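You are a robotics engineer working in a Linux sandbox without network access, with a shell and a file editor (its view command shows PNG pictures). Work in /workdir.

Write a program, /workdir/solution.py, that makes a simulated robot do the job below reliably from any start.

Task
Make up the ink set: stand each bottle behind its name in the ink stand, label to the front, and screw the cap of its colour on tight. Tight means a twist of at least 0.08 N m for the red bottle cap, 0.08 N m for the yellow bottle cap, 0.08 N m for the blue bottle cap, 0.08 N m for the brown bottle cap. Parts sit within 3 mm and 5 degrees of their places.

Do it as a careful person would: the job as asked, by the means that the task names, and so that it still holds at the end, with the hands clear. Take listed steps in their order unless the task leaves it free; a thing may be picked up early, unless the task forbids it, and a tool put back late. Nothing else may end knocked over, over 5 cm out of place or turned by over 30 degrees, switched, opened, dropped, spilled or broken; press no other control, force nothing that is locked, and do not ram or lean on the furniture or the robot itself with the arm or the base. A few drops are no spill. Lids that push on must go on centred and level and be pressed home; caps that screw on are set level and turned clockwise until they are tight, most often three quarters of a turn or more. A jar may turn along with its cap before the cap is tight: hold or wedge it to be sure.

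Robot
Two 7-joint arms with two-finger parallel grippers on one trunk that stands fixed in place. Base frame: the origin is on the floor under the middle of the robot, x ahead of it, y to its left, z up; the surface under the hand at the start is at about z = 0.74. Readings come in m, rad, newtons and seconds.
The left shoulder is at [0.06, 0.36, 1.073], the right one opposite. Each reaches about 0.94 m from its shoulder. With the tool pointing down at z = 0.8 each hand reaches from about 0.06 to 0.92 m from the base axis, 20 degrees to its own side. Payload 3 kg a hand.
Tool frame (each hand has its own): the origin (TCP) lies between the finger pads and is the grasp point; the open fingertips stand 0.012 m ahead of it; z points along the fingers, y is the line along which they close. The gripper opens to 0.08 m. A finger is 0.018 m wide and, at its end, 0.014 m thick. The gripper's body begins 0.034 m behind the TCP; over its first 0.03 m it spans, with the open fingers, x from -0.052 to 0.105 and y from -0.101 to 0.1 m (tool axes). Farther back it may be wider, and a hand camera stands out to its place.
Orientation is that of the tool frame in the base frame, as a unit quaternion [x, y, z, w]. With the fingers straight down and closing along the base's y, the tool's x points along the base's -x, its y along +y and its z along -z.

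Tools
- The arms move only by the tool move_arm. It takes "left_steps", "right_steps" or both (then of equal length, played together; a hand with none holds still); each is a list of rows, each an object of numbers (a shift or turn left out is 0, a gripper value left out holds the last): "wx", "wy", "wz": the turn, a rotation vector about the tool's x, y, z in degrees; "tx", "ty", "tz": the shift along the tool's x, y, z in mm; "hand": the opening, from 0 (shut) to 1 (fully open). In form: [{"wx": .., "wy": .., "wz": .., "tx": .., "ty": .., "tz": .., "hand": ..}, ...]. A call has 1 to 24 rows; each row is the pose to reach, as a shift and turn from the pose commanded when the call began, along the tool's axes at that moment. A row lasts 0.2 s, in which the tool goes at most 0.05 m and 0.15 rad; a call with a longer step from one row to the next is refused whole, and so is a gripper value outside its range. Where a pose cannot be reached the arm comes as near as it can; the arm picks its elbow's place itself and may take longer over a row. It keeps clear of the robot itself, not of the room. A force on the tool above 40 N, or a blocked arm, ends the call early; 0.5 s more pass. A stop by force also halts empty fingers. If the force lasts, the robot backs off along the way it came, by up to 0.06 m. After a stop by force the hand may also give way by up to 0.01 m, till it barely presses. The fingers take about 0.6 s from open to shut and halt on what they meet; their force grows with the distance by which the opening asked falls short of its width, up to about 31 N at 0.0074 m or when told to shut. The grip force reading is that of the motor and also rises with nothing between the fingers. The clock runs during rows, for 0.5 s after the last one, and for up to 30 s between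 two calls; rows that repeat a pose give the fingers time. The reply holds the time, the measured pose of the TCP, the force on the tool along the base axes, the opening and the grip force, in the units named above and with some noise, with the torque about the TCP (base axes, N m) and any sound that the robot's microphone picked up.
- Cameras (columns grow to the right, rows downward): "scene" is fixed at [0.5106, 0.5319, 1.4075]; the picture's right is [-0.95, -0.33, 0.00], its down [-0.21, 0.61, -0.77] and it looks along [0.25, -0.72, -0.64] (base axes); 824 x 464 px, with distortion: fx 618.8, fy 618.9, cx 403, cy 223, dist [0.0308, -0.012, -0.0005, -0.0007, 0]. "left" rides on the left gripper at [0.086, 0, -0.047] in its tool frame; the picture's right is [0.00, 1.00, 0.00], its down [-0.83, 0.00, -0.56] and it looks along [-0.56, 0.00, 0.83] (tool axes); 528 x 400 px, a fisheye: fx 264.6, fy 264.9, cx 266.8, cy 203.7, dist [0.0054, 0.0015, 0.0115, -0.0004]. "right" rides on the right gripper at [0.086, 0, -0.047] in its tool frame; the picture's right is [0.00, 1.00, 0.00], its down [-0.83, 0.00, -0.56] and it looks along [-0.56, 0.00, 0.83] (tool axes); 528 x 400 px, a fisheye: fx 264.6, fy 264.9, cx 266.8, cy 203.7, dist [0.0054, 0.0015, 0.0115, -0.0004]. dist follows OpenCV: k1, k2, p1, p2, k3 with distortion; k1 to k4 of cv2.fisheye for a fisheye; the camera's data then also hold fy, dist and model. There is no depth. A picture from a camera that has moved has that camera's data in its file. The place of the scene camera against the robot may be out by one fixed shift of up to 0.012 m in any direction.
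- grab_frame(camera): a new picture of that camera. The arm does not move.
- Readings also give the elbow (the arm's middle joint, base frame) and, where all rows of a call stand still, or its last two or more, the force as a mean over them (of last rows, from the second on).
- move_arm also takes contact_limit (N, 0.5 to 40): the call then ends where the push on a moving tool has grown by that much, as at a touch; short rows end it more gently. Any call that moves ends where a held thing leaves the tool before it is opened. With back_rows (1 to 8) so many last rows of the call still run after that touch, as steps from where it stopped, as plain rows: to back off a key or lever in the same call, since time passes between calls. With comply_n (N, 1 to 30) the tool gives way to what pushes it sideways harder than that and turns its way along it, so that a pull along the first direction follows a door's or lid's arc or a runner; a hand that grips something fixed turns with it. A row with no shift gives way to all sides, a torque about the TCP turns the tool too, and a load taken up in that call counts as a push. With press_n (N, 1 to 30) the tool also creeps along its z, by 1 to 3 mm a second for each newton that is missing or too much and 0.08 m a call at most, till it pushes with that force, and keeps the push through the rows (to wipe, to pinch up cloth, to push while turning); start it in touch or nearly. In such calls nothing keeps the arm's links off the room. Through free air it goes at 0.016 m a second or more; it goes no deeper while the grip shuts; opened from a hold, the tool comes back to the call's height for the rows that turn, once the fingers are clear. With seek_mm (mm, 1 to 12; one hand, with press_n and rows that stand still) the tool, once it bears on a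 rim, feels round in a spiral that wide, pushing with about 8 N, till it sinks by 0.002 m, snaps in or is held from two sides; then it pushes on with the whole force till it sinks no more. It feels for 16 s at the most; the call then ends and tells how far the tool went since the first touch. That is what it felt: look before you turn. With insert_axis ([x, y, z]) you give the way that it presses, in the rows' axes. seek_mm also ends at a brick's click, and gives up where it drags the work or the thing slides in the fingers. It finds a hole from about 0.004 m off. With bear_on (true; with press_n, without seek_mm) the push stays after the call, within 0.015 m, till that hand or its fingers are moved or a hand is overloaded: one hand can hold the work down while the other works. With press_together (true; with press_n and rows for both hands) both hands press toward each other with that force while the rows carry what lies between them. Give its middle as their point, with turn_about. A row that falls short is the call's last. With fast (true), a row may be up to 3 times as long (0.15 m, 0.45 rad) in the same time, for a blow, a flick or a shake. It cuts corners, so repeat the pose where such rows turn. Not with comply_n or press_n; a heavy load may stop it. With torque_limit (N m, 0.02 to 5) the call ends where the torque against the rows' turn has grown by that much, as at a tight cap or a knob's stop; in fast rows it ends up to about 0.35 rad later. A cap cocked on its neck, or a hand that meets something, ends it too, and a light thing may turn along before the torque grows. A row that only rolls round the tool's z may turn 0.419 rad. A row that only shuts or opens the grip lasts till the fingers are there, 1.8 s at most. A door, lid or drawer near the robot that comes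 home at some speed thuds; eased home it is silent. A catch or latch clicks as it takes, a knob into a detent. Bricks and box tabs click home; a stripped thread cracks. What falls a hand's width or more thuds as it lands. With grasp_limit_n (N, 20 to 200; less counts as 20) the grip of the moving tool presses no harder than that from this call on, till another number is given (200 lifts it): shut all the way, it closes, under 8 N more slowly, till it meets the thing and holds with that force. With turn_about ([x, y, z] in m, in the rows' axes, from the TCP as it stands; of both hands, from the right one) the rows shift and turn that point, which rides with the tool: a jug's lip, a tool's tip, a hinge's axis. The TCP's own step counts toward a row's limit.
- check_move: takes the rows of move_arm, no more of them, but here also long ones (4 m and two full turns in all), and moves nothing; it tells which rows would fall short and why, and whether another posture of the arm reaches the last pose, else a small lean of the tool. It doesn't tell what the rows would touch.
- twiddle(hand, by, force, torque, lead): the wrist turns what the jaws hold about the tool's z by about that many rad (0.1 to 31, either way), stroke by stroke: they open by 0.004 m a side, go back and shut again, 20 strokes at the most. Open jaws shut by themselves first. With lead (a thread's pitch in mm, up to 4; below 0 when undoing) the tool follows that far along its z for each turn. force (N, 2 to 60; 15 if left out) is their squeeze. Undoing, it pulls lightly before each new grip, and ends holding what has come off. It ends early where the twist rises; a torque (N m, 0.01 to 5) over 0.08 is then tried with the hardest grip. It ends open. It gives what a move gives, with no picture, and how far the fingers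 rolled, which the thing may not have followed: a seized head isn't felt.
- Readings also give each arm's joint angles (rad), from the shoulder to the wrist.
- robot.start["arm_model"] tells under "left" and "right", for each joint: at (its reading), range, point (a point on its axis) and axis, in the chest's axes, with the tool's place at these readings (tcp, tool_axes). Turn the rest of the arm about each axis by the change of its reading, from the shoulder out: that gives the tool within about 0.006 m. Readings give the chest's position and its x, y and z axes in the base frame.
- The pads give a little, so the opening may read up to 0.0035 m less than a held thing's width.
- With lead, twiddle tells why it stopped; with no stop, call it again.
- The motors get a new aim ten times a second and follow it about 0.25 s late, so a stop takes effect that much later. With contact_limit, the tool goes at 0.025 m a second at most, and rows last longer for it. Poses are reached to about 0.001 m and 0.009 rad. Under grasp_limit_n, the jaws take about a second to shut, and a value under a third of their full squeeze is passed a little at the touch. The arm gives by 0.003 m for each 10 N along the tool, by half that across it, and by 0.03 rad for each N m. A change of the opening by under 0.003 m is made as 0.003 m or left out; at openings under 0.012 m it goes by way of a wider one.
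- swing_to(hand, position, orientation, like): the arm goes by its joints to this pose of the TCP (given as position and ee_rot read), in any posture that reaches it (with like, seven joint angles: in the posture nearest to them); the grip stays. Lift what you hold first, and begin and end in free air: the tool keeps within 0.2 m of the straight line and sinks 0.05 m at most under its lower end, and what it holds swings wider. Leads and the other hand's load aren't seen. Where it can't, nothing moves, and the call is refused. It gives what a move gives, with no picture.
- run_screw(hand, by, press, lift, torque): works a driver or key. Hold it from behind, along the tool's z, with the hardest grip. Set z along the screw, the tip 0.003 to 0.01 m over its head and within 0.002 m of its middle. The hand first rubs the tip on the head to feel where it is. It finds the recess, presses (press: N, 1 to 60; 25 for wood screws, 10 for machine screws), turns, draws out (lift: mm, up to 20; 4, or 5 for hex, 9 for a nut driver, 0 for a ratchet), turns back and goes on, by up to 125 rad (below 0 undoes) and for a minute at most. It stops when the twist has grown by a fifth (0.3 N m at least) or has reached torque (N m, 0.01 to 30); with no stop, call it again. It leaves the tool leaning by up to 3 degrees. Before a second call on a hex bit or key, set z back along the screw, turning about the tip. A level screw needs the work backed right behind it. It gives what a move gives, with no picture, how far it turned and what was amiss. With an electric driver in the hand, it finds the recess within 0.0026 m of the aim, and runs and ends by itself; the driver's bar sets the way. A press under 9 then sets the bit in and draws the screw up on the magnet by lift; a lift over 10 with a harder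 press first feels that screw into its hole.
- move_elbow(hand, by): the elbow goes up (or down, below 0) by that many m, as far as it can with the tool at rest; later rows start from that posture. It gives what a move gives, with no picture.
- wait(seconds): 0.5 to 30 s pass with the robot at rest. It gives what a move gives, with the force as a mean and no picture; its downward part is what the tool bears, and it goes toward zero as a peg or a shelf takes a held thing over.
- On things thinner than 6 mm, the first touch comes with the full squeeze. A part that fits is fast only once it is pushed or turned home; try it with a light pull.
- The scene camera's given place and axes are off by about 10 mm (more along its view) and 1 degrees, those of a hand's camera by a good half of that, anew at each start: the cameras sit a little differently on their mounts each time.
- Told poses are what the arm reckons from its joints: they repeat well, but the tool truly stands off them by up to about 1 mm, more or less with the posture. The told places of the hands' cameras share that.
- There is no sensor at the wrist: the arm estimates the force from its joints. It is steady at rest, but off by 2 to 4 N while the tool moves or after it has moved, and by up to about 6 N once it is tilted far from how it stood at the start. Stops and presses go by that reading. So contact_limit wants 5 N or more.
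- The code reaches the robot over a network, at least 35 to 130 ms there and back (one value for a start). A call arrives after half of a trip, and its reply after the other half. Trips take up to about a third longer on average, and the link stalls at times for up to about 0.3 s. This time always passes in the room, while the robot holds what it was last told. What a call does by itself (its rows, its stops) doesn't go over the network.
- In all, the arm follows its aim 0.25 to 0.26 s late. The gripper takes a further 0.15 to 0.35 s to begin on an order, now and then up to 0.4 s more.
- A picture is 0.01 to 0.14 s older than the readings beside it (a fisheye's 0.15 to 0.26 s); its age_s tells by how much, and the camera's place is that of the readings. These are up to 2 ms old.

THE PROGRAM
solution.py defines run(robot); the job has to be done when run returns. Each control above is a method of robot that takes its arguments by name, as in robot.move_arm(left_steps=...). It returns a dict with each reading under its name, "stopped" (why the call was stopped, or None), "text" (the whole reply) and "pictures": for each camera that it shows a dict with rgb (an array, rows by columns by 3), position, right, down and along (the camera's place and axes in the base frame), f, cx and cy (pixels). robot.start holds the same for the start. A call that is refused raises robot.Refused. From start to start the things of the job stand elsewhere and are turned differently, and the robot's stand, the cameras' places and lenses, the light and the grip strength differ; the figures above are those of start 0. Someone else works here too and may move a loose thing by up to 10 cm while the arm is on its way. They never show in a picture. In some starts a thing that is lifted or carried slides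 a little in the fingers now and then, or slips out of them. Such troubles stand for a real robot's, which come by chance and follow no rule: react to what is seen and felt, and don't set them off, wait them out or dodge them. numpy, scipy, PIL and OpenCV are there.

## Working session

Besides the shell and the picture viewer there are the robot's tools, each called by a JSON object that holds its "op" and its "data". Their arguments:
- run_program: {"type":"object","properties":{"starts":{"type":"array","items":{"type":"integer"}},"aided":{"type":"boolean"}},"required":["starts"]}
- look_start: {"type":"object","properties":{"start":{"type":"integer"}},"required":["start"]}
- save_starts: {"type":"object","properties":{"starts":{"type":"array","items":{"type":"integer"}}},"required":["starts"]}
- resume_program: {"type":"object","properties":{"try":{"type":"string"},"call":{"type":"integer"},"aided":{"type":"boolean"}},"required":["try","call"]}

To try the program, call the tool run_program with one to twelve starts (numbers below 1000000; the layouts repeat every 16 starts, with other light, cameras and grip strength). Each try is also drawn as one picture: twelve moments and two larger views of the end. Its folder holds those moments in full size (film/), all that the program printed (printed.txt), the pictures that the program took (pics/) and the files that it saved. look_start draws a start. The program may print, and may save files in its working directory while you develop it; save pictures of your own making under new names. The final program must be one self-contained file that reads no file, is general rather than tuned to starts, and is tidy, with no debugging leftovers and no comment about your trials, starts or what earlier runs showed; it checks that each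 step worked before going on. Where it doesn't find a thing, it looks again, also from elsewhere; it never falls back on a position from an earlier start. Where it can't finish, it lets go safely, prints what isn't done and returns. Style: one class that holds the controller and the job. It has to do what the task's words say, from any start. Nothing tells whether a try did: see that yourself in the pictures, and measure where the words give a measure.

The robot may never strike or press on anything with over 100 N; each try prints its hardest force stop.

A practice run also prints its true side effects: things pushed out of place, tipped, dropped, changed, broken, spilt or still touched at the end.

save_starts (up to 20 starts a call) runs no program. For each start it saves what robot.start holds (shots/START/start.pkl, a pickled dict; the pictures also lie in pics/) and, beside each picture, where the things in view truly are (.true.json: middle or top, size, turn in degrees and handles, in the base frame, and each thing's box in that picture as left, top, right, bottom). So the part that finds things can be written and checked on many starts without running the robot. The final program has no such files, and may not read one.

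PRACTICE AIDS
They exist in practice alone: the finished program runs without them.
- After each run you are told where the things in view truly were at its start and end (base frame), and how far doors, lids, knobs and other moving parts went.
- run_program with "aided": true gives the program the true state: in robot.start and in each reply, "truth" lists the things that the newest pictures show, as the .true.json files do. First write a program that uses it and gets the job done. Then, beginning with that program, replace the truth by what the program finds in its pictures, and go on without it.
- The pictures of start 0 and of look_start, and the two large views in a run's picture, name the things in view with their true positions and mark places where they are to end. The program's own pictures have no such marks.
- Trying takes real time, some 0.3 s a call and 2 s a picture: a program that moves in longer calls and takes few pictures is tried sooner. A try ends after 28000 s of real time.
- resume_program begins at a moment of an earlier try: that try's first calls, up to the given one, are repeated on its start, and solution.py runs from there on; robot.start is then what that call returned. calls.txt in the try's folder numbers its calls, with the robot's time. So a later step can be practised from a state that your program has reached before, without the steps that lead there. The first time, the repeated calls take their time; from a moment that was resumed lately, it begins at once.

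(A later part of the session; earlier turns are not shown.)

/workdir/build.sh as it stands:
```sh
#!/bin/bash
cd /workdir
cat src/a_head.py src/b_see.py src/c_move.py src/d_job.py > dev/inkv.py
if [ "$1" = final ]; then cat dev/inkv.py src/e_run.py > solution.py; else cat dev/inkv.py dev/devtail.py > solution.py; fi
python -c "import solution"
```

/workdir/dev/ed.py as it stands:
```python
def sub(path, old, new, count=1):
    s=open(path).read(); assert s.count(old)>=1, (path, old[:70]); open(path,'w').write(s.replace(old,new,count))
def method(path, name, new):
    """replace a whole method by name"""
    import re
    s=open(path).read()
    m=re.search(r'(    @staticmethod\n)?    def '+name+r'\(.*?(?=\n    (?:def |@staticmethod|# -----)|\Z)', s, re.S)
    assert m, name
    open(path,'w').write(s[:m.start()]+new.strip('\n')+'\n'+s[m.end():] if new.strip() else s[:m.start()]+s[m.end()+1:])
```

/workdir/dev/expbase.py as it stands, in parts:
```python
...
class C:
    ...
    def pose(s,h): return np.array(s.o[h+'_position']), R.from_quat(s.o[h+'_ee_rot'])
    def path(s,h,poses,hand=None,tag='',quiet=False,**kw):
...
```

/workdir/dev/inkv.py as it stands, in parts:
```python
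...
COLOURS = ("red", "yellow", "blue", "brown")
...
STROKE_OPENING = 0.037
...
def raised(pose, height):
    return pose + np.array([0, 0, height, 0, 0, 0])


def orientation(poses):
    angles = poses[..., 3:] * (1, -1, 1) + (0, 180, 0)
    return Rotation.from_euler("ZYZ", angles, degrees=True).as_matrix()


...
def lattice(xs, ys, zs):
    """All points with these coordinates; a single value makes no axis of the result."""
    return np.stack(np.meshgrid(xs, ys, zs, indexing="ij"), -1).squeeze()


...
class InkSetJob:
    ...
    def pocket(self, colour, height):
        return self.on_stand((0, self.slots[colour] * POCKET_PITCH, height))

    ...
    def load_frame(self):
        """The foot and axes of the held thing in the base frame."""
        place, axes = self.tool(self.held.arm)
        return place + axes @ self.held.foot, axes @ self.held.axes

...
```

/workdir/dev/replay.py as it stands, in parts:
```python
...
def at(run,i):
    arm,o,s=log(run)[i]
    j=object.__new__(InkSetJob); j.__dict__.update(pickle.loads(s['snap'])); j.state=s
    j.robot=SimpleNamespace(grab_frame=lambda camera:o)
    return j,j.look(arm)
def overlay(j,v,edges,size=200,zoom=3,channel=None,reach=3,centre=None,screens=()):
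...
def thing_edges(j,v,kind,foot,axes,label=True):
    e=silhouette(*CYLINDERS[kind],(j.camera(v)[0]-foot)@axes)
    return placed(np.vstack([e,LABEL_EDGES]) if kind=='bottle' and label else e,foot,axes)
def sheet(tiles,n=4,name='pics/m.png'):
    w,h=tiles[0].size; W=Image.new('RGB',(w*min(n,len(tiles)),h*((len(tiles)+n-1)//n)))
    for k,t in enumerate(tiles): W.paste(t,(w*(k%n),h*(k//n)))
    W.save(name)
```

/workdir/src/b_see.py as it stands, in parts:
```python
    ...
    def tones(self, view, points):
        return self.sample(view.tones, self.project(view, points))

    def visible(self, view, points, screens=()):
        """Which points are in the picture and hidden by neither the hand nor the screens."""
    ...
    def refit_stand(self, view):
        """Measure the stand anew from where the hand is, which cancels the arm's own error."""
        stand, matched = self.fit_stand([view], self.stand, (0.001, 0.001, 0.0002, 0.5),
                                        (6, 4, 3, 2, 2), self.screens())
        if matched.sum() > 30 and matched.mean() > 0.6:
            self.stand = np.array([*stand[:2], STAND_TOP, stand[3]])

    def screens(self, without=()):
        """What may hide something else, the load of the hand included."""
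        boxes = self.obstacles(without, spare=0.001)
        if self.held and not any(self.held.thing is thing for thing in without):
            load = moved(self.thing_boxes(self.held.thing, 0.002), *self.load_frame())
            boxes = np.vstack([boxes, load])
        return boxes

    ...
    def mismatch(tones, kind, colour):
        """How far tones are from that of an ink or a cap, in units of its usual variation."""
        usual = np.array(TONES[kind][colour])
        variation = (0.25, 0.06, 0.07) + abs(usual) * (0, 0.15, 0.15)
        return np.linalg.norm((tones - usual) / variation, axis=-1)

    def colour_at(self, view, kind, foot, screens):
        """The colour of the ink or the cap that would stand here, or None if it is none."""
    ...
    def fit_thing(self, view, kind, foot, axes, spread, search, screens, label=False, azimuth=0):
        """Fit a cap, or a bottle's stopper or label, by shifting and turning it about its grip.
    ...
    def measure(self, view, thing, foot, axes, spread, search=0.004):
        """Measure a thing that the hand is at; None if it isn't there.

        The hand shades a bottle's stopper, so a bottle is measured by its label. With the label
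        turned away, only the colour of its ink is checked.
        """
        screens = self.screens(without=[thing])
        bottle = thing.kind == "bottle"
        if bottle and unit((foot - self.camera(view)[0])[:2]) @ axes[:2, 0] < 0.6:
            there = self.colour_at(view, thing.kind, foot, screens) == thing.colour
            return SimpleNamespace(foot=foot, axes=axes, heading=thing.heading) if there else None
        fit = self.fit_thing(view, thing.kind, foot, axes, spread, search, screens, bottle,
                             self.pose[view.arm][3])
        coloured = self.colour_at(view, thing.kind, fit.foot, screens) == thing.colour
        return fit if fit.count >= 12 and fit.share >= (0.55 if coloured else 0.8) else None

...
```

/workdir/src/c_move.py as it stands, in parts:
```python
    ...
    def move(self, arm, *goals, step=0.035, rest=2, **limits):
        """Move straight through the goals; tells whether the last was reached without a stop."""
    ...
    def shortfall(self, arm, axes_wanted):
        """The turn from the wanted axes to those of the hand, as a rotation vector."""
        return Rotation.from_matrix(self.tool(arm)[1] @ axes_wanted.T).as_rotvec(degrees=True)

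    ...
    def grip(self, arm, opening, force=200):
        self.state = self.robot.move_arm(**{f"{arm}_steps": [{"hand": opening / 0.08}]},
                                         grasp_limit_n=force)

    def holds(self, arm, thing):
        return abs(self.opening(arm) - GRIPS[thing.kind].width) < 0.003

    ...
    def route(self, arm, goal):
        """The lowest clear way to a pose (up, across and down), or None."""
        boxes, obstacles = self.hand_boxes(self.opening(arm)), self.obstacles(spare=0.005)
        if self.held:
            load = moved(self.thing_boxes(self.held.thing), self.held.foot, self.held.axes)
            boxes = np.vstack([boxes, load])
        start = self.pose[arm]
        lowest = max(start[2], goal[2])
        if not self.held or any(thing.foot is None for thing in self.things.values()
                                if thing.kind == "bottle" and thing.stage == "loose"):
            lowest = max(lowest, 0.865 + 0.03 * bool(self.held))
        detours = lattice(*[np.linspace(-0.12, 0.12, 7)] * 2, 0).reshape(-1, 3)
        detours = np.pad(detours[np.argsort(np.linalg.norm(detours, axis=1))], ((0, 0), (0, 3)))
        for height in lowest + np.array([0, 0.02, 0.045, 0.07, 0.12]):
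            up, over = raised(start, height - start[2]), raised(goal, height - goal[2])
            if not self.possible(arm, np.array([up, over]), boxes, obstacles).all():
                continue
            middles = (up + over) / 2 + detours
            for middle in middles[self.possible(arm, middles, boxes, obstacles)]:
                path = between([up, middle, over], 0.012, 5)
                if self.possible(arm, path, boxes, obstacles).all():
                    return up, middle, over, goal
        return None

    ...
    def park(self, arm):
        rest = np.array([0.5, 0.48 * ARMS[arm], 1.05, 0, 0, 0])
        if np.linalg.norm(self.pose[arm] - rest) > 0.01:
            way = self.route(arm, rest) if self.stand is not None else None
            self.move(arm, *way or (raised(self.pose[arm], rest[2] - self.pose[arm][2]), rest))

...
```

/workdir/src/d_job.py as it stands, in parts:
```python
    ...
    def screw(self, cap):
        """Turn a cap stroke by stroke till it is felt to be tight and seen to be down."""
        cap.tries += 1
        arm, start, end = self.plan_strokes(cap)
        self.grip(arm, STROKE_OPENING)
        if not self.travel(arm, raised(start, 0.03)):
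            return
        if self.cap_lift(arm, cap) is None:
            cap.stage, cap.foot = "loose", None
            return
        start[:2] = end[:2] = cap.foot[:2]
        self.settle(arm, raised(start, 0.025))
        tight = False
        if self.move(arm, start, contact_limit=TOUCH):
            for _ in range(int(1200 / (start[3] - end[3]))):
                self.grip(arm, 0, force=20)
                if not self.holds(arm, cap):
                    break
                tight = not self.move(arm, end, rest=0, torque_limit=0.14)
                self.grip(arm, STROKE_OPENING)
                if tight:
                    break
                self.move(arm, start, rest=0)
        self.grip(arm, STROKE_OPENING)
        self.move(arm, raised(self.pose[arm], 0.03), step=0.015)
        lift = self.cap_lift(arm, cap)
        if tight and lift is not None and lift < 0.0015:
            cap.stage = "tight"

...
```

```bash
cd /workdir && grep -v "stand view\|NOTE" runs/012_start17/trace.txt | grep -v LOOK_FROM | cut -c1-200 | sed -n 4,135p
```

```text
  65.0  PLAN (red bottle,yellow bottle,blue bottle,brown bottle) = plan(yellow bottle left home [659.   24.9 808.5 -13.4   0.    0. ] -> [730.  -44.4 816.5   0.1   0.    0. ]) cpu 0.1
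  70.9   measure view13 yellow bottle fit([659.4  24.8 740. ] h-13.4 tilt[-0.  0.] n44 1.00)
  74.9   measure view14 yellow bottle fit([659.3  25.2 740. ] h-12.9 tilt[0. 0.] n32 0.73)
  74.9   measure view14 yellow bottle fit([661.1  24.7 741.1] h-13.2 tilt[-2.5  0.7] n44 1.00)
  74.9  PICK = True 
  78.8  measure view15 yellow bottle fit([731.7 -44.6 777.8] h-0.4 tilt[-2.6  0.5] n44 1.00)
  80.1  TRUE OFFSET yellow bottle left [730.3 -43.9 817.1  -0.4   0.1   0. ] [0. 0.] -90.0 0 z 0.808
  81.7  LOWER [730.3 -43.9 817.1  -0.4   0.1   0. ] = -0.0001 
  84.2  RELEASE placed 0.0370 = None 
  84.2   measure view16 yellow bottle fit([729.8 -44.6 748.7] h0.3 tilt[-0.  0.] n44 1.00)
  84.2  CHECK_BOTTLE view16 yellow bottle = True 
  84.2  PLAN (red bottle,blue bottle,brown bottle) = plan(brown bottle right home [711.  108.1 809.6  12.5   8.    0. ] -> [ 730.1 -148.   817.6    0.1    8.     0. ]) cpu 0.1
  85.7   NO ROUTE left [730.3 -43.9 846.1  -0.4   0.1   0. ] [ 500.  480. 1050.    0.    0.    0.]
 102.7   measure view18 brown bottle fit([713.1 108.6 740. ] h11.9 tilt[-0. -0.] n44 1.00)
 106.4   measure view19 brown bottle fit([713.4 108.2 740. ] h12.0 tilt[-0.  0.] n36 0.82)
 106.4   measure view19 brown bottle fit([713.6 107.9 741.1] h12.0 tilt[-1.3 -0.2] n44 1.00)
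 106.4  PICK = True 
 113.0  measure view20 brown bottle fit([ 730.6 -148.5  778.6] h0.2 tilt[-1.5  0.2] n44 1.00)
 114.2  TRUE OFFSET brown bottle right [ 730.8 -148.   818.1   -0.     8.     0. ] [-1.  0.] -90.0 1 z 0.809
 115.8  LOWER [ 730.8 -148.   818.1   -0.     8.     0. ] = -0.0000 
 118.3  RELEASE placed 0.0370 = None 
 118.3   measure view21 brown bottle fit([ 730.5 -148.3  747.5] h0.1 tilt[-0. -0.] n35 0.80)
 118.3  CHECK_BOTTLE view21 brown bottle = True 
 118.3  PLAN (red bottle,blue bottle) = plan(blue bottle left home [635.6 119.8 810.4 -13.3  15.    0. ] -> [730.8 -96.3 818.4 -30.3  15.    0. ]) cpu 0.1
 134.0   measure view23 blue bottle fit([635.2 118.8 740. ] h16.8 tilt[-0. -0.] n44 1.00)
 137.7   measure view24 blue bottle fit([635.  119.1 740. ] h17.5 tilt[-0.  0.] n44 1.00)
 137.7   measure view24 blue bottle fit([636.4 118.3 740.2] h16.6 tilt[-1.4  0.4] n44 1.00)
 137.7  PICK = True 
 143.5  measure view25 blue bottle fit([731.6 -97.1 777.1] h-1.2 tilt[-1.1  0.8] n43 0.98)
 144.8  TRUE OFFSET blue bottle left [729.7 -96.2 818.5 -30.9  15.2   0. ] [0. 0.] -91.0 0 z 0.808
 146.2   MOVE left False [729.7 -96.2 817.5 -30.9  15.2   0. ] err [ 1.  -0.7 18.5] [ 0.1 -0.1 -0.2] F [1.7, 0.2, 0.1] Tz 0.1 op 0.0189 stopped in row 1 (left hand): the force on the tool changed by a
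 146.2  LOWER [729.7 -96.2 818.5 -30.9  15.2   0. ] = 0.0175 
 149.5  LOWER [729.7 -96.2 818.5 -30.9  15.2   0. ] = -0.0002 
 152.2  RELEASE placed 0.0370 = None 
 152.2   measure view26 blue bottle fit([729.2 -96.9 747.7] h-0.3 tilt[-0.  0.] n44 1.00)
 152.2  CHECK_BOTTLE view26 blue bottle = True 
 152.2  PLAN (red bottle) = plan(red bottle left home [655.  202.9 809.6 -10.8   8.    0. ] -> [729.6   7.6 817.6 -30.1   8.    0. ]) cpu 0.0
 159.2   measure view28 red bottle fit([656.3 203.4 740. ] h20.0 tilt[-0. -0.] n44 1.00)
 162.9   measure view29 red bottle fit([656.1 202.9 740. ] h20.5 tilt[-0.  0.] n44 1.00)
 162.9   measure view29 red bottle fit([657.4 202.3 740. ] h19.8 tilt[-1.2  0.3] n44 1.00)
 162.9  PICK = True 
 168.2  measure view30 red bottle fit([730.5   6.6 776.5] h-0.7 tilt[-0.8  0.8] n44 1.00)
 171.8  TRUE OFFSET red bottle left [728.8   7.9 817.2 -31.4   7.8   0. ] [-1.  0.] -91.0 0 z 0.808
 173.4  LOWER [728.8   7.9 817.2 -31.4   7.8   0. ] = -0.0000 
 176.1  RELEASE placed 0.0370 = None 
 176.1   measure view31 red bottle fit([729.    7.5 748. ] h-0.6 tilt[-0.  0.] n44 1.00)
 176.1  CHECK_BOTTLE view31 red bottle = True 
 176.1  PLAN (red cap,yellow cap,blue cap,brown cap) = plan(yellow cap right home [ 622.7 -163.1  754.    10.     0.     0. ] -> [729.  -44.6 825.   30.    0.    0. ]) cpu 0.2
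 191.1   measure view33 yellow cap fit([ 623.7 -162.7  740. ] h0.0 tilt[-0.  0.] n32 0.89)
 194.9   measure view34 yellow cap fit([ 624. -163.  740.] h0.0 tilt[-0. -0.] n26 0.87)
 194.9   measure view34 yellow cap fit([ 623.7 -163.3  740.6] h0.0 tilt[-1.2 -0.2] n29 1.00)
 194.9  PICK = True 
 199.7  measure view35 yellow cap fit([728.6 -45.1 828.7] h0.0 tilt[-1.7 -0.9] n26 0.90)
 200.9  TRUE OFFSET yellow cap right [729.  -44.5 824.6  30.    0.1   0. ] [-1. -1.] -78.0 1 z 0.831
 202.0  LOWER [729.  -44.5 824.6  30.    0.1   0. ] = 0.0006 
 205.9  RELEASE placed 0.0370 = None 
 205.9   PLAN_STROKES yellow cap = (left,[729.4 -44.6 821.5  30.    0.    0. ],[729.4 -44.6 820.5 -90.    0.    0. ]) 
 213.5   NO ROUTE left [ 500.  480. 1050.    0.    0.    0.] [729.4 -44.6 851.5  30.    0.    0. ]
 213.5  SCREW yellow cap = None 
 213.5   PLAN_STROKES yellow cap = (left,[729.4 -44.6 821.5  30.    0.    0. ],[729.4 -44.6 820.5 -90.    0.    0. ]) 
 214.3   NO ROUTE left [ 500.  480. 1050.    0.    0.    0.] [729.4 -44.6 851.5  30.    0.    0. ]
 214.3  SCREW yellow cap = None 
 214.3   PLAN_STROKES yellow cap = (left,[729.4 -44.6 821.5  30.    0.    0. ],[729.4 -44.6 820.5 -90.    0.    0. ]) 
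 215.1   NO ROUTE left [ 500.  480. 1050.    0.    0.    0.] [729.4 -44.6 851.5  30.    0.    0. ]
 215.1  SCREW yellow cap = None 
 215.1   PLAN_STROKES yellow cap = (left,[729.4 -44.6 821.5  30.    0.    0. ],[729.4 -44.6 820.5 -90.    0.    0. ]) 
 215.9   NO ROUTE left [ 500.  480. 1050.    0.    0.    0.] [729.4 -44.6 851.5  30.    0.    0. ]
 215.9  SCREW yellow cap = None 
 215.9   PLAN_STROKES yellow cap = (left,[729.4 -44.6 821.5  30.    0.    0. ],[729.4 -44.6 820.5 -90.    0.    0. ]) 
 216.7   NO ROUTE left [ 500.  480. 1050.    0.    0.    0.] [729.4 -44.6 851.5  30.    0.    0. ]
 216.7  SCREW yellow cap = None 
 216.7   PLAN_STROKES yellow cap = (left,[729.4 -44.6 821.5  30.    0.    0. ],[729.4 -44.6 820.5 -90.    0.    0. ]) 
 217.4   NO ROUTE left [ 500.  480. 1050.    0.    0.    0.] [729.4 -44.6 851.5  30.    0.    0. ]
 217.4  SCREW yellow cap = None 
 217.4   PLAN_STROKES yellow cap = (left,[729.4 -44.6 821.5  30.    0.    0. ],[729.4 -44.6 820.5 -90.    0.    0. ]) 
 218.2   NO ROUTE left [ 500.  480. 1050.    0.    0.    0.] [729.4 -44.6 851.5  30.    0.    0. ]
 218.2  SCREW yellow cap = None 
 218.2  PLAN (red cap,blue cap,brown cap) = plan(brown cap right home [ 661.7 -209.1  754.    10.     0.     0. ] -> [ 728.9 -148.6  825.    19.7    0.     0. ]) cpu 0.1
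 226.4   measure view37 brown cap fit([ 662.1 -209.   740. ] h0.0 tilt[-0. -0.] n36 1.00)
 230.2   measure view38 brown cap fit([ 662.2 -208.9  740. ] h0.0 tilt[0. 0.] n18 0.72)
 230.2   measure view38 brown cap fit([ 661.7 -209.1  740.4] h0.0 tilt[0.9 0.2] n20 0.71)
 230.2  PICK = True 
 234.6  measure view39 brown cap fit([ 727.  -149.9  830.4] h0.0 tilt[1.1 0.5] n23 0.82)
 236.9  TRUE OFFSET brown cap right [ 728.6 -148.6  824.9   19.7    0.1    0. ] [-1. -1.] -81.0 0 z 0.831
 238.4   MOVE right False [ 728.6 -148.6  823.9   19.7    0.1    0. ] err [0.6 0.8 1.4] [ 0.1 -0.1  0.2] F [0.0, -0.9, 0.7] Tz -0.1 op 0.0267 stopped in row 1 (right hand): the force on the tool chang
 238.4  LOWER [ 728.6 -148.6  824.9   19.7    0.1    0. ] = 0.0004 
 242.5  RELEASE placed 0.0370 = None 
 242.5   PLAN_STROKES brown cap = (right,[ 728.9 -148.6  821.5   80.     0.     0. ],[ 728.9 -148.6  820.5  -40.     0.     0. ]) 
 247.0    measure view40 brown cap fit([ 729.9 -148.1  811.4] h0.0 tilt[-0.  0.] n25 0.76)
 247.0   CAP_LIFT right brown cap = 0.0064 
 254.7   MOVE right False [ 729.7 -148.1  820.5  -40.     0.     0. ] err [-0.1  0.6  0.9] [  0.2   0.1 111.9] F [-0.9, 1.4, 0.5] Tz -0.14 op 0.027 stopped in row 3 (right hand): the torque grew by th
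 258.1    measure view41 brown cap fit([ 729.6 -147.9  811.6] h0.0 tilt[-0.  0.] n26 0.79)
 258.1   CAP_LIFT right brown cap = 0.0066 
 258.1  SCREW brown cap = None 
 258.1   PLAN_STROKES brown cap = (right,[ 729.8 -147.9  821.5   80.     0.     0. ],[ 729.8 -147.9  820.5  -40.     0.     0. ]) 
 260.8    measure view42 brown cap fit([ 730.  -148.1  811.4] h0.0 tilt[-0.  0.] n28 0.85)
 260.8   CAP_LIFT right brown cap = 0.0064 
 269.2   MOVE right True [ 730.2 -148.1  820.5  -40.     0.     0. ] err [-0.2  0.5  0.5] [0.  0.  0.1] F [-1.6, -0.9, 1.7] Tz -0.08 op 0.027  
 276.7   MOVE right False [ 730.2 -148.1  820.5  -40.     0.     0. ] err [-0.1  0.5  0.9] [ -0.1  -0.2 101.7] F [-1.8, 0.4, -0.7] Tz -0.05 op 0.027 stopped in row 3 (right hand): the torque grew by t
 280.0    measure view43 brown cap None
 280.0   CAP_LIFT right brown cap = None 
 280.0  SCREW brown cap = None 
 280.0   PLAN_STROKES brown cap = (right,[ 730.3 -148.1  821.5   80.     0.     0. ],[ 730.3 -148.1  820.5  -40.     0.     0. ]) 
 283.0    measure view44 brown cap fit([ 729.9 -147.9  810.5] h0.0 tilt[-0.  0.] n26 0.81)
 283.0   CAP_LIFT right brown cap = 0.0055 
 288.8   MOVE right False [ 730.1 -148.   820.5  -40.     0.     0. ] err [-0.1 -0.1  0.6] [-0.1 -0.4 97.4] F [-0.6, 1.1, 0.2] Tz 0.0 op 0.0268 stopped in row 5 (right hand): the torque grew by the am
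 292.0    measure view45 brown cap None
 292.0   CAP_LIFT right brown cap = None 
 292.0  SCREW brown cap = None 
 292.0   PLAN_STROKES brown cap = (right,[ 731.  -148.3  821.5   80.     0.     0. ],[ 731.  -148.3  820.5  -40.     0.     0. ]) 
 295.0    measure view46 brown cap None
 295.0   CAP_LIFT right brown cap = None 
 295.0  SCREW brown cap = None 
 334.8  PLAN (red cap,blue cap,brown cap) = plan(red cap right home [ 550.1 -241.4  754.    10.     0.     0. ] -> [731.5   7.6 825.   29.5   0.    0. ]) cpu 0.1
 346.3  PICK = False 
 347.9  PLAN (red cap,blue cap,brown cap) = plan(blue cap right home [ 709.8 -254.4  754.    40.     0.     0. ] -> [730.6 -96.4 825.   19.5   0.    0. ]) cpu 0.1
 354.0   measure view61 blue cap fit([ 709.7 -253.2  740. ] h0.0 tilt[ 0. -0.] n34 0.94)
 357.7   measure view62 blue cap fit([ 710.5 -253.   740. ] h0.0 tilt[-0. -0.] n22 0.79)
 357.7   measure view62 blue cap fit([ 710.2 -253.3  740.4] h0.0 tilt[-0.1 -0.1] n23 0.79)
 357.7  PICK = True 
 362.5  measure view63 blue cap fit([728.9 -97.1 829.1] h0.0 tilt[-1.2 -0.2] n28 0.93)
 363.7  TRUE OFFSET blue cap right [730.4 -96.9 825.5  19.5   0.1   0. ] [-1. -1.] -128.0 0 z 0.831
 364.8  LOWER [730.4 -96.9 825.5  19.5   0.1   0. ] = 0.0001 
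 368.9  RELEASE placed 0.0370 = None 
 368.9   PLAN_STROKES blue cap = (right,[730.9 -96.8 821.5  80.    0.    0. ],[730.9 -96.8 820.5 -40.    0.    0. ]) 
 373.7    measure view64 blue cap fit([730.1 -96.3 811.5] h0.0 tilt[-0. -0.] n30 0.91)
 373.7   CAP_LIFT right blue cap = 0.0065 
 384.1   MOVE right True [730.3 -96.4 820.5 -40.    0.    0. ] err [0.2 0.3 0.2] [0.4 0.2 0.1] F [-1.1, -1.6, 0.2] Tz -0.07 op 0.027  
 392.2   MOVE right False [730.3 -96.4 820.5 -40.    0.    0. ] err [-0.2  0.2  0.4] [ 0.4 -0.1 78.8] F [0.0, -0.7, -1.6] Tz 0.11 op 0.0269 stopped in row 6 (right hand): the torque grew by the amount
 395.7    measure view65 blue cap fit([729.5 -97.  811.3] h0.0 tilt[-0.  0.] n19 0.58)
 395.7   CAP_LIFT right blue cap = 0.0063 
 395.7  SCREW blue cap = None 
```

```bash
cd /workdir && grep "CAP_LIFT\|measure.*cap" runs/012_start18/trace.txt | cut -c1-150 | head -70 | grep -v CAP_LIFT | awk '{print $3,$4,$(NF-1),$NF}' | tr '\n' ';'; cat > dev/r3.py <<'EOF'
import sys; sys.path.insert(0,'dev')
from replay import *
tiles=[]
for run,i,c,z in [('012_start17',40,'brown',.811),('012_start17',43,'brown',.811),('012_start17',45,'brown',.810),('012_start17',46,'brown',.810),('012_start17',64,'blue',.811),('012_start17',65,'blue',.811),('012_start17',38,'brown',None),('012_start17',39,'brown',None)]:
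    j,v=at(run,i); t=j.things['cap',c]
    foot=j.pocket(c,z) if z else (j.load_frame()[0] if j.held else t.foot)
    tiles.append(overlay(j,v,thing_edges(j,v,'cap',foot,np.eye(3)),size=130,zoom=3,screens=j.screens(without=[t])))
sheet(tiles)
EOF
python dev/r3.py
```

```text
view42 yellow n36 1.00);view43 yellow n27 0.96);view43 yellow n29 1.00);view44 yellow n29 1.00);view45 yellow n32 0.97);view46 yellow n32 0.97);view47 yellow n32 1.00);view48 yellow n31 0.94);view49 yellow n30 0.97);view50 yellow n33 1.00);view51 yellow n31 0.97);view52 yellow n31 1.00);view53 yellow n31 1.00);view54 yellow n30 1.00);view55 yellow n29 0.94);view56 yellow n31 0.97);view57 yellow n26 0.84);view58 yellow n28 0.93);view60 brown n32 0.89);view61 brown n23 0.88);view61 brown n22 0.88);view62 brown n22 0.88);view63 brown n29 0.91);view64 brown n28 0.90);view65 brown n29 0.94);view66 brown n28 1.00);view67 brown n28 0.90);view68 brown n26 0.90);view71 blue n33 0.92);view72 blue n25 0.96);view72 blue n25 0.96);view73 blue n22 0.85);view75 red n36 1.00);view76 red n30 1.00);view76 red n30 1.00);view77 red n28 0.93);view78 red n34 1.00);view79 red n29 0.94);view80 red n31 0.97);view81 red n30 1.00);view82 red n29 0.97);view83 red n30 1.00);view84 red n28 0.93);
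```

View /workdir/pics/m.png

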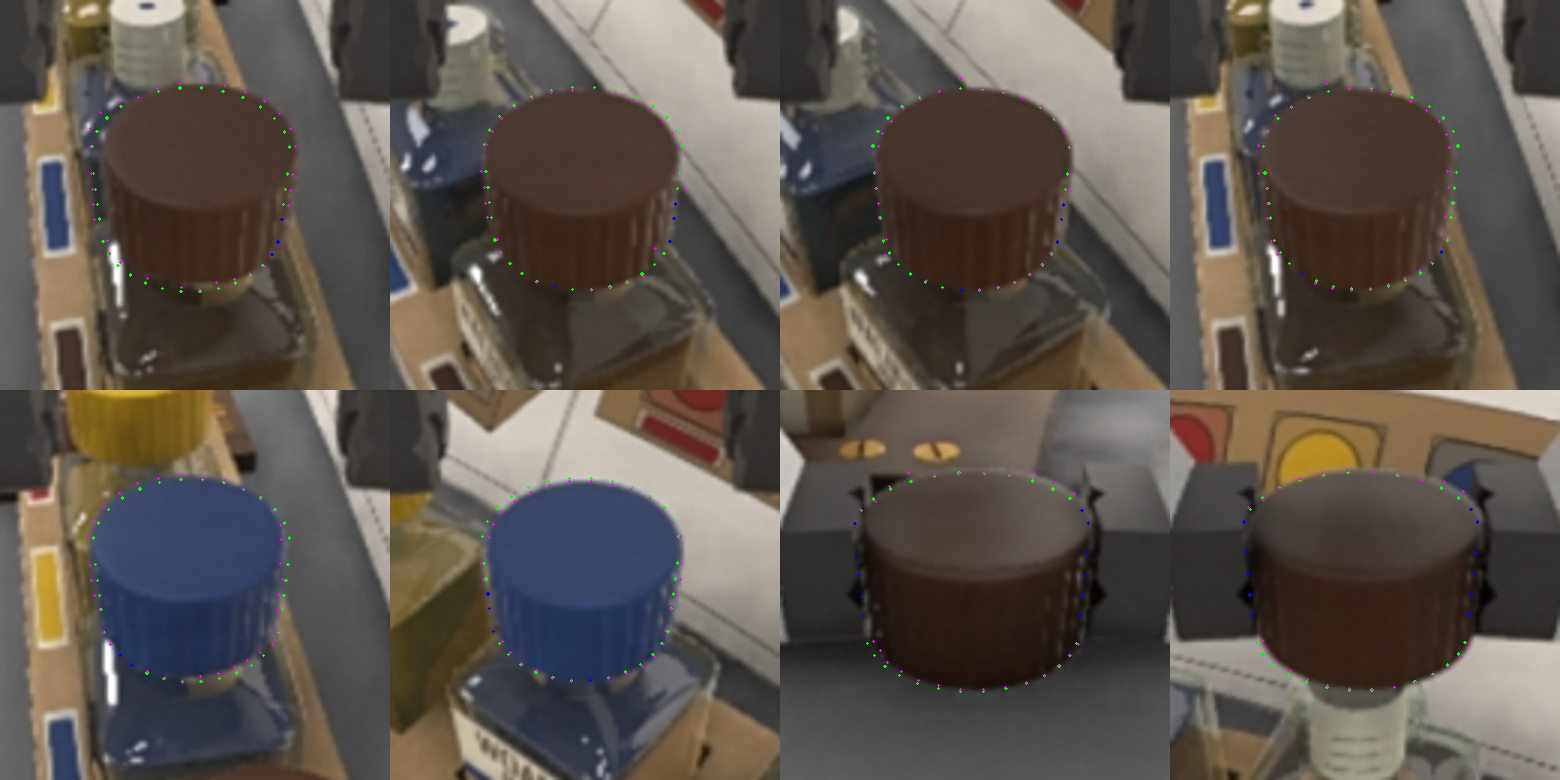

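```bash
cd /workdir && cat > dev/r4.py <<'EOF'
import sys; sys.path.insert(0,'dev')
from replay import *
for run,i,c,z in [('012_start17',40,'brown',.811),('012_start17',43,'brown',.811),('012_start17',45,'brown',.810),('012_start17',46,'brown',.810),('012_start17',64,'blue',.811),('012_start17',65,'blue',.811)]:
    j,v=at(run,i); t=j.things['cap',c]; j.refit_stand(v); sc=j.screens(without=[t])
    foot=j.pocket(c,z)
    across = np.linspace(-0.009, 0.009, 6); inside = foot + lattice(across, across, np.linspace(.002,.014, 6)); tones = j.tones(v, inside[j.visible(v, inside, sc)])
    print(i,c,j.colour_at(v,'cap',foot,sc),len(tones),tones.mean(0),[round(float(j.mismatch(tones.mean(0),'cap',k)),1) for k in COLOURS], j.grey[v.arm])
    for search in (.002,.003,.006):
        f=j.fit_thing(v,'cap',foot,np.eye(3),(0.0005, 0.0005, 0.004, 0, 0, 0),search,sc); print('   ',search,(f.foot-foot)*1000,f.count,round(f.share,2))
EOF
python dev/r4.py
```

```text
40 brown brown 144 [-0.82  0.26  0.18] [3.9, 5.3, 7.1, 1.0] [143.73 143.69 144.73]
    0.002 [0.16 0.02 0.39] 24 0.73
    0.003 [0.16 0.02 0.39] 24 0.73
    0.006 [0.16 0.02 0.39] 25 0.76
43 brown brown 144 [-0.81  0.27  0.18] [3.9, 5.3, 7.1, 0.9] [140.99 140.98 142.  ]
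    0.002 [-0.12  0.16 -0.72] 25 0.78
    0.003 [-0.13  0.17 -0.72] 25 0.78
    0.006 [-0.13  0.18 -0.72] 25 0.78
45 brown None 108 [-0.81  0.27  0.17] [3.8, 5.3, 7.1, 0.9] [133.2  133.12 134.16]
    0.002 [-0.21  0.25 -0.23] 21 0.68
    0.003 [-0.22  0.25 -0.23] 21 0.68
    0.006 [-0.23  0.26 -0.24] 21 0.68
46 brown None 108 [-0.8   0.25  0.17] [3.9, 5.3, 7.0, 0.9] [140.31 140.01 141.12]
    0.002 [-0.09  0.05 -0.1 ] 26 0.81
    0.003 [-0.09  0.05 -0.1 ] 26 0.81
    0.006 [-0.09  0.05 -0.1 ] 25 0.78
64 blue blue 144 [-0.64 -0.2  -0.37] [7.9, 8.1, 1.2, 7.4] [147.72 147.6  148.39]
    0.002 [-0.18  0.1   0.46] 31 0.94
    0.003 [-0.18  0.1   0.47] 31 0.94
    0.006 [-0.18  0.1   0.47] 31 0.94
65 blue blue 144 [-0.61 -0.2  -0.37] [7.9, 8.1, 1.1, 7.4] [144.75 144.74 146.  ]
    0.002 [ 0.09 -0.14  0.31] 21 0.62
    0.003 [ 0.09 -0.13  0.31] 22 0.65
    0.006 [ 0.14 -0.19  0.28] 19 0.58
```

```bash
cd /workdir && python - <<'EOF'
import sys; sys.path.insert(0,'/workdir/dev')
from ed import *
sub('src/b_see.py','''        screens = self.screens(without=[thing])
        bottle = thing.kind == "bottle"''','''        screens = self.screens(without=[thing, self.things["bottle", thing.colour]])
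        bottle = thing.kind == "bottle"''')
sub('src/c_move.py','''        start = self.pose[arm]
        lowest = max(start[2], goal[2])
        if not self.held or any(thing.foot is None for thing in self.things.values()
                                if thing.kind == "bottle" and thing.stage == "loose"):
            lowest = max(lowest, 0.865 + 0.03 * bool(self.held))
''','''        start = self.pose[arm]
        lowest = max(start[2], goal[2])
        if not self.held or any(thing.foot is None for thing in self.things.values()
                                if thing.kind == "bottle" and thing.stage == "loose"):
            lowest = 0.865 + 0.03 * bool(self.held)
''')
sub('src/c_move.py','''            up, over = raised(start, height - start[2]), raised(goal, height - goal[2])
''','''            up, over = (raised(end, max(height - end[2], 0)) for end in (start, goal))
''')
sub('src/c_move.py','''raised(self.pose[arm], rest[2] - self.pose[arm][2]), rest))''','''raised(self.pose[arm], 0.08), rest))''')
sub('src/d_job.py','''            for _ in range(int(1200 / (start[3] - end[3]))):
                self.grip(arm, 0, force=20)
                if not self.holds(arm, cap):
                    break
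                tight = not self.move(arm, end, rest=0, torque_limit=0.14)
                self.grip(arm, STROKE_OPENING)
                if tight:
                    break
                self.move(arm, start, rest=0)
''','''            for _ in range(int(1100 / (start[3] - end[3]))):
                self.grip(arm, 0, force=20)
                if not self.holds(arm, cap):
                    break
                tz = lambda: self.state[arm + "_wrist_torque"][2]
                def waits():
                    out = []
                    for _ in range(4):
                        self.state = self.robot.wait(seconds=0.5); out.append(tz())
                    return out
                before = waits()
                self.move(arm, end, rest=0)
                t0, lag, force = tz(), self.shortfall(arm, orientation(end))[2], self.state[arm + "_grasp_force"]
                closed = waits()
                self.grip(arm, STROKE_OPENING)
                lag -= self.shortfall(arm, orientation(end))[2]
                print("STROKE", cap.colour, arm, before, t0, closed, waits(), round(lag, 2), force)
                self.move(arm, start, rest=0)
            tight = True
            print(self.state["text"])
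''')
EOF
./build.sh
```

```text
(no output)
```

{"op": "run_program", "data": {"starts": [19,28], "aided": true}}

```text
start 19: the program ran to its end; ended at 1562 s after 1024 calls; force stops 0; side effects: none; picture: runs/013_start19/film.png
truly, at the start (base frame, m): madder ink bottle middle [0.627, 0.294, 0.775], turned 61.0 degrees; weld ink bottle middle [0.664, 0.088, 0.775], turned -2.0 degrees; woad ink bottle middle [0.696, 0.241, 0.775], turned -74.0 degrees; walnut ink bottle middle [0.792, 0.208, 0.775], turned -83.0 degrees; red bottle cap middle [0.592, -0.136, 0.748], turned -122.0 degrees; yellow bottle cap middle [0.614, 0.032, 0.748], turned -63.0 degrees; blue bottle cap middle [0.621, -0.212, 0.748], turned 28.0 degrees; brown bottle cap middle [0.695, -0.067, 0.748], turned 133.0 degrees; brush yoke middle [0.67, 0.47, 0.745], turned -87.0 degrees; ink stand middle [0.78, 0.03, 0.754], turned -90.0 degrees; pine brush head middle [0.8, 0.378, 0.786], turned -90.0 degrees; mould divider middle [0.74, -0.565, 0.75], turned -87.0 degrees; hemp brush head middle [0.8, 0.419, 0.786], turned -90.0 degrees; flax brush head middle [0.8, 0.46, 0.786], turned -90.0 degrees
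truly, at the end (base frame, m): madder ink bottle middle [0.78, 0.108, 0.783], turned -92.0 degrees; weld ink bottle middle [0.78, 0.056, 0.783], turned -91.0 degrees; woad ink bottle middle [0.78, 0.004, 0.783], turned -92.0 degrees; walnut ink bottle middle [0.78, -0.047, 0.783], turned -91.0 degrees; red bottle cap middle [0.78, 0.108, 0.813], turned -104.0 degrees; yellow bottle cap middle [0.78, 0.056, 0.813], turned -53.0 degrees; blue bottle cap middle [0.78, 0.004, 0.813], turned 46.0 degrees; brown bottle cap middle [0.78, -0.047, 0.813], turned 131.0 degrees; brush yoke middle [0.67, 0.47, 0.745], turned -87.0 degrees; grooved cheek middle [0.61, -0.635, 0.75], turned -90.0 degrees; grooved cheek middle [0.658, -0.635, 0.75], turned 90.0 degrees; mould divider middle [0.74, -0.565, 0.75], turned -87.0 degrees; flax brush head middle [0.8, 0.46, 0.786], turned -90.0 degrees; heather brush head middle [0.8, 0.501, 0.786], turned -90.0 degrees; hemp brush head middle [0.8, 0.419, 0.786], turned -90.0 degrees; rush brush head middle [0.8, 0.542, 0.786], turned -90.0 degrees
{'SLID': 0, 'DROPPED': 0, 'NO ROUTE': 0, 'NOT SEEN': 0, 'PICK = False': 0, 'LOOK_FROM': 100, 'LOWER': 9} Not done: the brown cap is not screwed on tight

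start 28: the program ran to its end; ended at 3385 s after 2601 calls; force stops 0; side effects: none; picture: runs/013_start28/film.png
truly, at the start (base frame, m): madder ink bottle middle [0.72, 0.286, 0.775], turned -82.0 degrees; weld ink bottle middle [0.784, 0.037, 0.775], turned 145.0 degrees; woad ink bottle middle [0.706, 0.167, 0.775], turned 29.0 degrees; walnut ink bottle middle [0.82, 0.186, 0.775], turned -58.0 degrees; red bottle cap middle [0.698, -0.221, 0.748], turned -116.0 degrees; yellow bottle cap middle [0.825, -0.143, 0.748], turned -105.0 degrees; blue bottle cap middle [0.702, -0.061, 0.748], turned -105.0 degrees; brown bottle cap middle [0.809, -0.09, 0.748], turned -110.0 degrees; ink stand middle [0.88, 0.03, 0.754], turned -90.0 degrees
truly, at the end (base frame, m): madder ink bottle middle [0.88, 0.108, 0.783], turned -91.0 degrees; weld ink bottle middle [0.88, 0.056, 0.783], turned -92.0 degrees; woad ink bottle middle [0.88, 0.004, 0.783], turned -92.0 degrees; walnut ink bottle middle [0.88, -0.048, 0.783], turned -90.0 degrees; red bottle cap middle [0.88, 0.108, 0.813], turned -98.0 degrees; yellow bottle cap middle [0.88, 0.056, 0.813], turned -118.0 degrees; blue bottle cap middle [0.88, 0.004, 0.813], turned -117.0 degrees; brown bottle cap middle [0.809, -0.09, 0.748], turned -110.0 degrees; grooved cheek middle [0.71, -0.635, 0.75], turned -90.0 degrees; brush yoke middle [0.77, 0.47, 0.745], turned -87.0 degrees; grooved cheek middle [0.758, -0.635, 0.75], turned 90.0 degrees
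{'SLID': 17, 'DROPPED': 0, 'NO ROUTE': 0, 'NOT SEEN': 0, 'PICK = False': 0, 'LOOK_FROM': 173, 'LOWER': 37} Not done: the brown bottle is not in its pocket; the red cap is not screwed on tight; the blue cap is not screwed on tight; the brown cap is not screwed on tight
```

```bash
cd /workdir && grep "STROKE " runs/013_start19/trace.txt | cut -c1-200 | head -20; grep -v "stand view\|NOTE\|STROKE \|LOOK_FROM\|^left\|^right\|^chest\|^t:" runs/013_start19/trace.txt | grep -A60 "PLAN.*= plan(brown cap" | cut -c1-170 | head -30; grep "CAP_LIFT\|TRUE" runs/013_start19/trace.txt | cut -c1-150
```

```text
STROKE yellow left [0.27, 0.27, 0.27, 0.28] 0.17 [0.15, 0.16, 0.15, 0.15] [0.15, 0.15, 0.16, 0.16] -0.25 18.4
STROKE yellow left [0.07, 0.07, 0.07, 0.06] 0.13 [0.14, 0.14, 0.14, 0.13] [0.14, 0.13, 0.13, 0.14] 0.0 18.6
STROKE yellow left [0.12, 0.13, 0.13, 0.13] 0.1 [0.11, 0.11, 0.1, 0.1] [0.1, 0.11, 0.11, 0.11] 0.32 18.0
STROKE yellow left [0.02, 0.02, 0.01, 0.02] 0.05 [0.04, 0.04, 0.06, 0.05] [0.04, 0.05, 0.05, 0.04] 0.0 17.6
STROKE yellow left [-0.03, -0.03, -0.03, -0.02] 0.15 [0.14, 0.15, 0.15, 0.14] [0.14, 0.14, 0.14, 0.14] -0.16 18.1
STROKE yellow left [0.07, 0.07, 0.08, 0.07] 0.22 [0.21, 0.19, 0.2, 0.2] [0.03, 0.02, 0.02, 0.02] -0.0 17.3
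STROKE yellow left [0.03, 0.03, 0.03, 0.03] 0.29 [0.25, 0.24, 0.24, 0.25] [0.07, 0.08, 0.08, 0.08] 0.48 17.9
STROKE yellow left [0.12, 0.12, 0.12, 0.11] 0.18 [0.14, 0.14, 0.14, 0.14] [-0.04, -0.04, -0.04, -0.04] 0.16 17.6
STROKE yellow left [0.06, 0.06, 0.06, 0.07] 0.2 [0.2, 0.19, 0.2, 0.19] [0.04, 0.04, 0.03, 0.05] 0.0 17.1
STROKE brown right [0.08, 0.09, 0.09, 0.09] 0.07 [0.09, 0.09, 0.09, 0.08] [0.08, 0.07, 0.07, 0.07] -0.25 19.0
STROKE brown right [0.05, 0.06, 0.05, 0.05] 0.11 [0.11, 0.11, 0.11, 0.11] [0.19, 0.19, 0.18, 0.19] -0.11 18.0
STROKE brown right [0.19, 0.19, 0.2, 0.19] 0.14 [0.15, 0.15, 0.15, 0.15] [0.11, 0.11, 0.11, 0.1] -0.0 19.0
STROKE brown right [0.07, 0.08, 0.07, 0.08] 0.06 [0.06, 0.06, 0.06, 0.06] [0.05, 0.05, 0.04, 0.06] -0.11 17.6
STROKE brown right [0.11, 0.11, 0.12, 0.11] 0.15 [0.16, 0.15, 0.16, 0.15] [0.1, 0.09, 0.09, 0.09] -0.15 18.2
STROKE brown right [0.05, 0.05, 0.05, 0.05] 0.26 [0.34, 0.33, 0.33, 0.33] [0.15, 0.16, 0.15, 0.15] 0.25 18.2
STROKE brown right [0.03, 0.03, 0.03, 0.04] 0.25 [0.23, 0.22, 0.23, 0.23] [0.07, 0.07, 0.07, 0.07] 0.4 18.6
STROKE brown right [0.11, 0.12, 0.1, 0.11] 0.18 [0.18, 0.18, 0.17, 0.17] [0.03, 0.03, 0.03, 0.03] 0.0 18.6
STROKE brown right [0.19, 0.18, 0.19, 0.18] 0.32 [0.33, 0.33, 0.32, 0.31] [0.19, 0.2, 0.19, 0.2] 0.0 21.3
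STROKE red left [0.02, 0.02, 0.02, 0.03] 0.05 [0.06, 0.05, 0.05, 0.04] [0.04, 0.04, 0.04, 0.05] -0.24 18.7
STROKE red left [-0.04, -0.03, -0.03, -0.03] 0.1 [0.11, 0.12, 0.11, 0.11] [0.07, 0.07, 0.07, 0.08] 0.32 18.4
 451.6  PLAN (red cap,blue cap,brown cap) = plan(brown cap right home [695.6 -66.7 754.   20.    0.    0. ] -> [780.7 -47.7 825.   19.7   0.    0. ]) cpu 0.1
 465.7   measure view45 brown cap fit([694.1 -66.2 740. ] h0.0 tilt[-0. -0.] n33 0.92)
 469.7   measure view46 brown cap fit([694.5 -66.2 740. ] h0.0 tilt[-0. -0.] n20 0.80)
 469.7   measure view46 brown cap fit([694.3 -66.2 740.4] h0.0 tilt[-0.4 -0.2] n19 0.79)
 469.7  PICK = True 
 474.3  measure view47 brown cap fit([780.9 -47.6 828.8] h0.0 tilt[-0.7 -0.8] n19 0.63)
 475.6  TRUE OFFSET brown cap right [779.8 -48.  824.4  19.7  -0.1   0. ] [1. 0.] 132.0 0 z 0.831
 476.9  LOWER [779.8 -48.  824.4  19.7  -0.1   0. ] = 0.0004 
 481.2  RELEASE placed 0.0370 = None 
 481.2   PLAN_STROKES brown cap = (right,[780.7 -47.7 821.5  80.    0.    0. ],[780.7 -47.7 820.5 -40.    0.    0. ]) 
 485.9    measure view48 brown cap fit([778.8 -47.5 812.4] h0.0 tilt[ 0. -0.] n24 0.67)
 485.9   CAP_LIFT right brown cap = 0.0074 
 707.1    measure view49 brown cap None
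 707.1   CAP_LIFT right brown cap = None 
 707.1  SCREW brown cap = None 
 707.1   PLAN_STROKES brown cap = (right,[779.4 -47.4 821.5  80.    0.    0. ],[779.4 -47.4 820.5 -40.    0.    0. ]) 
 710.0    measure view50 brown cap None
 710.0   CAP_LIFT right brown cap = None 
 710.0  SCREW brown cap = None 
 795.7  PLAN (red cap,blue cap) = plan(red cap left home [ 592.  -135.7  754.   -40.     0.     0. ] -> [780.8 108.6 825.  -20.5   0.    0. ]) cpu 0.1
 804.2   measure view76 red cap fit([ 593.  -136.4  740. ] h0.0 tilt[-0.  0.] n35 0.97)
 808.2   measure view77 red cap fit([ 593.3 -136.3  740. ] h0.0 tilt[-0.  0.] n24 0.96)
 808.2   measure view77 red cap fit([ 593.2 -136.1  740.2] h0.0 tilt[-0.3  0.3] n24 1.00)
 808.2  PICK = True 
 815.6  measure view78 red cap fit([780.8 108.3 829. ] h0.0 tilt[-1.3  0.3] n27 0.96)
 818.2  TRUE OFFSET red cap left [781.3 108.5 824.9 -20.5   0.1   0. ] [0. 1.] -102.0 0 z 0.83
 819.7   MOVE left False [781.3 108.5 823.9 -20.5   0.1   0. ] err [-0.2  0.4  1.6] [ 0.1  0.4 -0. ] F [0.1, -1.0, 0.5] Tz 0.14 op 0.0264 stopped in row 1 (left hand): th
 819.7  LOWER [781.3 108.5 824.9 -20.5   0.1   0. ] = 0.0006 
 824.0  RELEASE placed 0.0370 = None 
 824.0   PLAN_STROKES red cap = (left,[781.3 108.7 821.5  40.    0.    0. ],[781.3 108.7 820.5 -80.    0.    0. ]) 
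  95.5  TRUE OFFSET yellow bottle left [780.5  56.8 816.4 -10.1  -0.    0. ] [0. 0.] -91.0 0 z 0.808
 118.9  TRUE OFFSET brown bottle left [780.3 -47.7 818.3   1.7  15.    0. ] [0. 0.] -88.0 0 z 0.808
 146.1  TRUE OFFSET blue bottle left [780.4   4.6 818.4 -29.2  15.2   0. ] [-1.  0.] -89.0 0 z 0.807
 196.8  TRUE OFFSET red bottle left [779.6 108.8 817.4 -31.4   8.4   0. ] [-1.  0.] -90.0 0 z 0.808
 220.8  TRUE OFFSET yellow cap left [779.8  56.2 824.8 -19.8   0.    0. ] [-1.  0.] -52.0 0 z 0.831
 231.3   CAP_LIFT left yellow cap = 0.0060 
 451.6   CAP_LIFT left yellow cap = 0.0002 
 475.6  TRUE OFFSET brown cap right [779.8 -48.  824.4  19.7  -0.1   0. ] [1. 0.] 132.0 0 z 0.831
 485.9   CAP_LIFT right brown cap = 0.0074 
 707.1   CAP_LIFT right brown cap = None 
 710.0   CAP_LIFT right brown cap = None 
 818.2  TRUE OFFSET red cap left [781.3 108.5 824.9 -20.5   0.1   0. ] [0. 1.] -102.0 0 z 0.83
 828.7   CAP_LIFT left red cap = 0.0061 
1049.7   CAP_LIFT left red cap = 0.0007 
1157.2  TRUE OFFSET blue cap right [780.9   4.7 826.6  29.7   8.3   0. ] [0. 1.] 48.0 0 z 0.831
1167.7   CAP_LIFT right blue cap = 0.0072 
1386.5   CAP_LIFT right blue cap = 0.0012 
```

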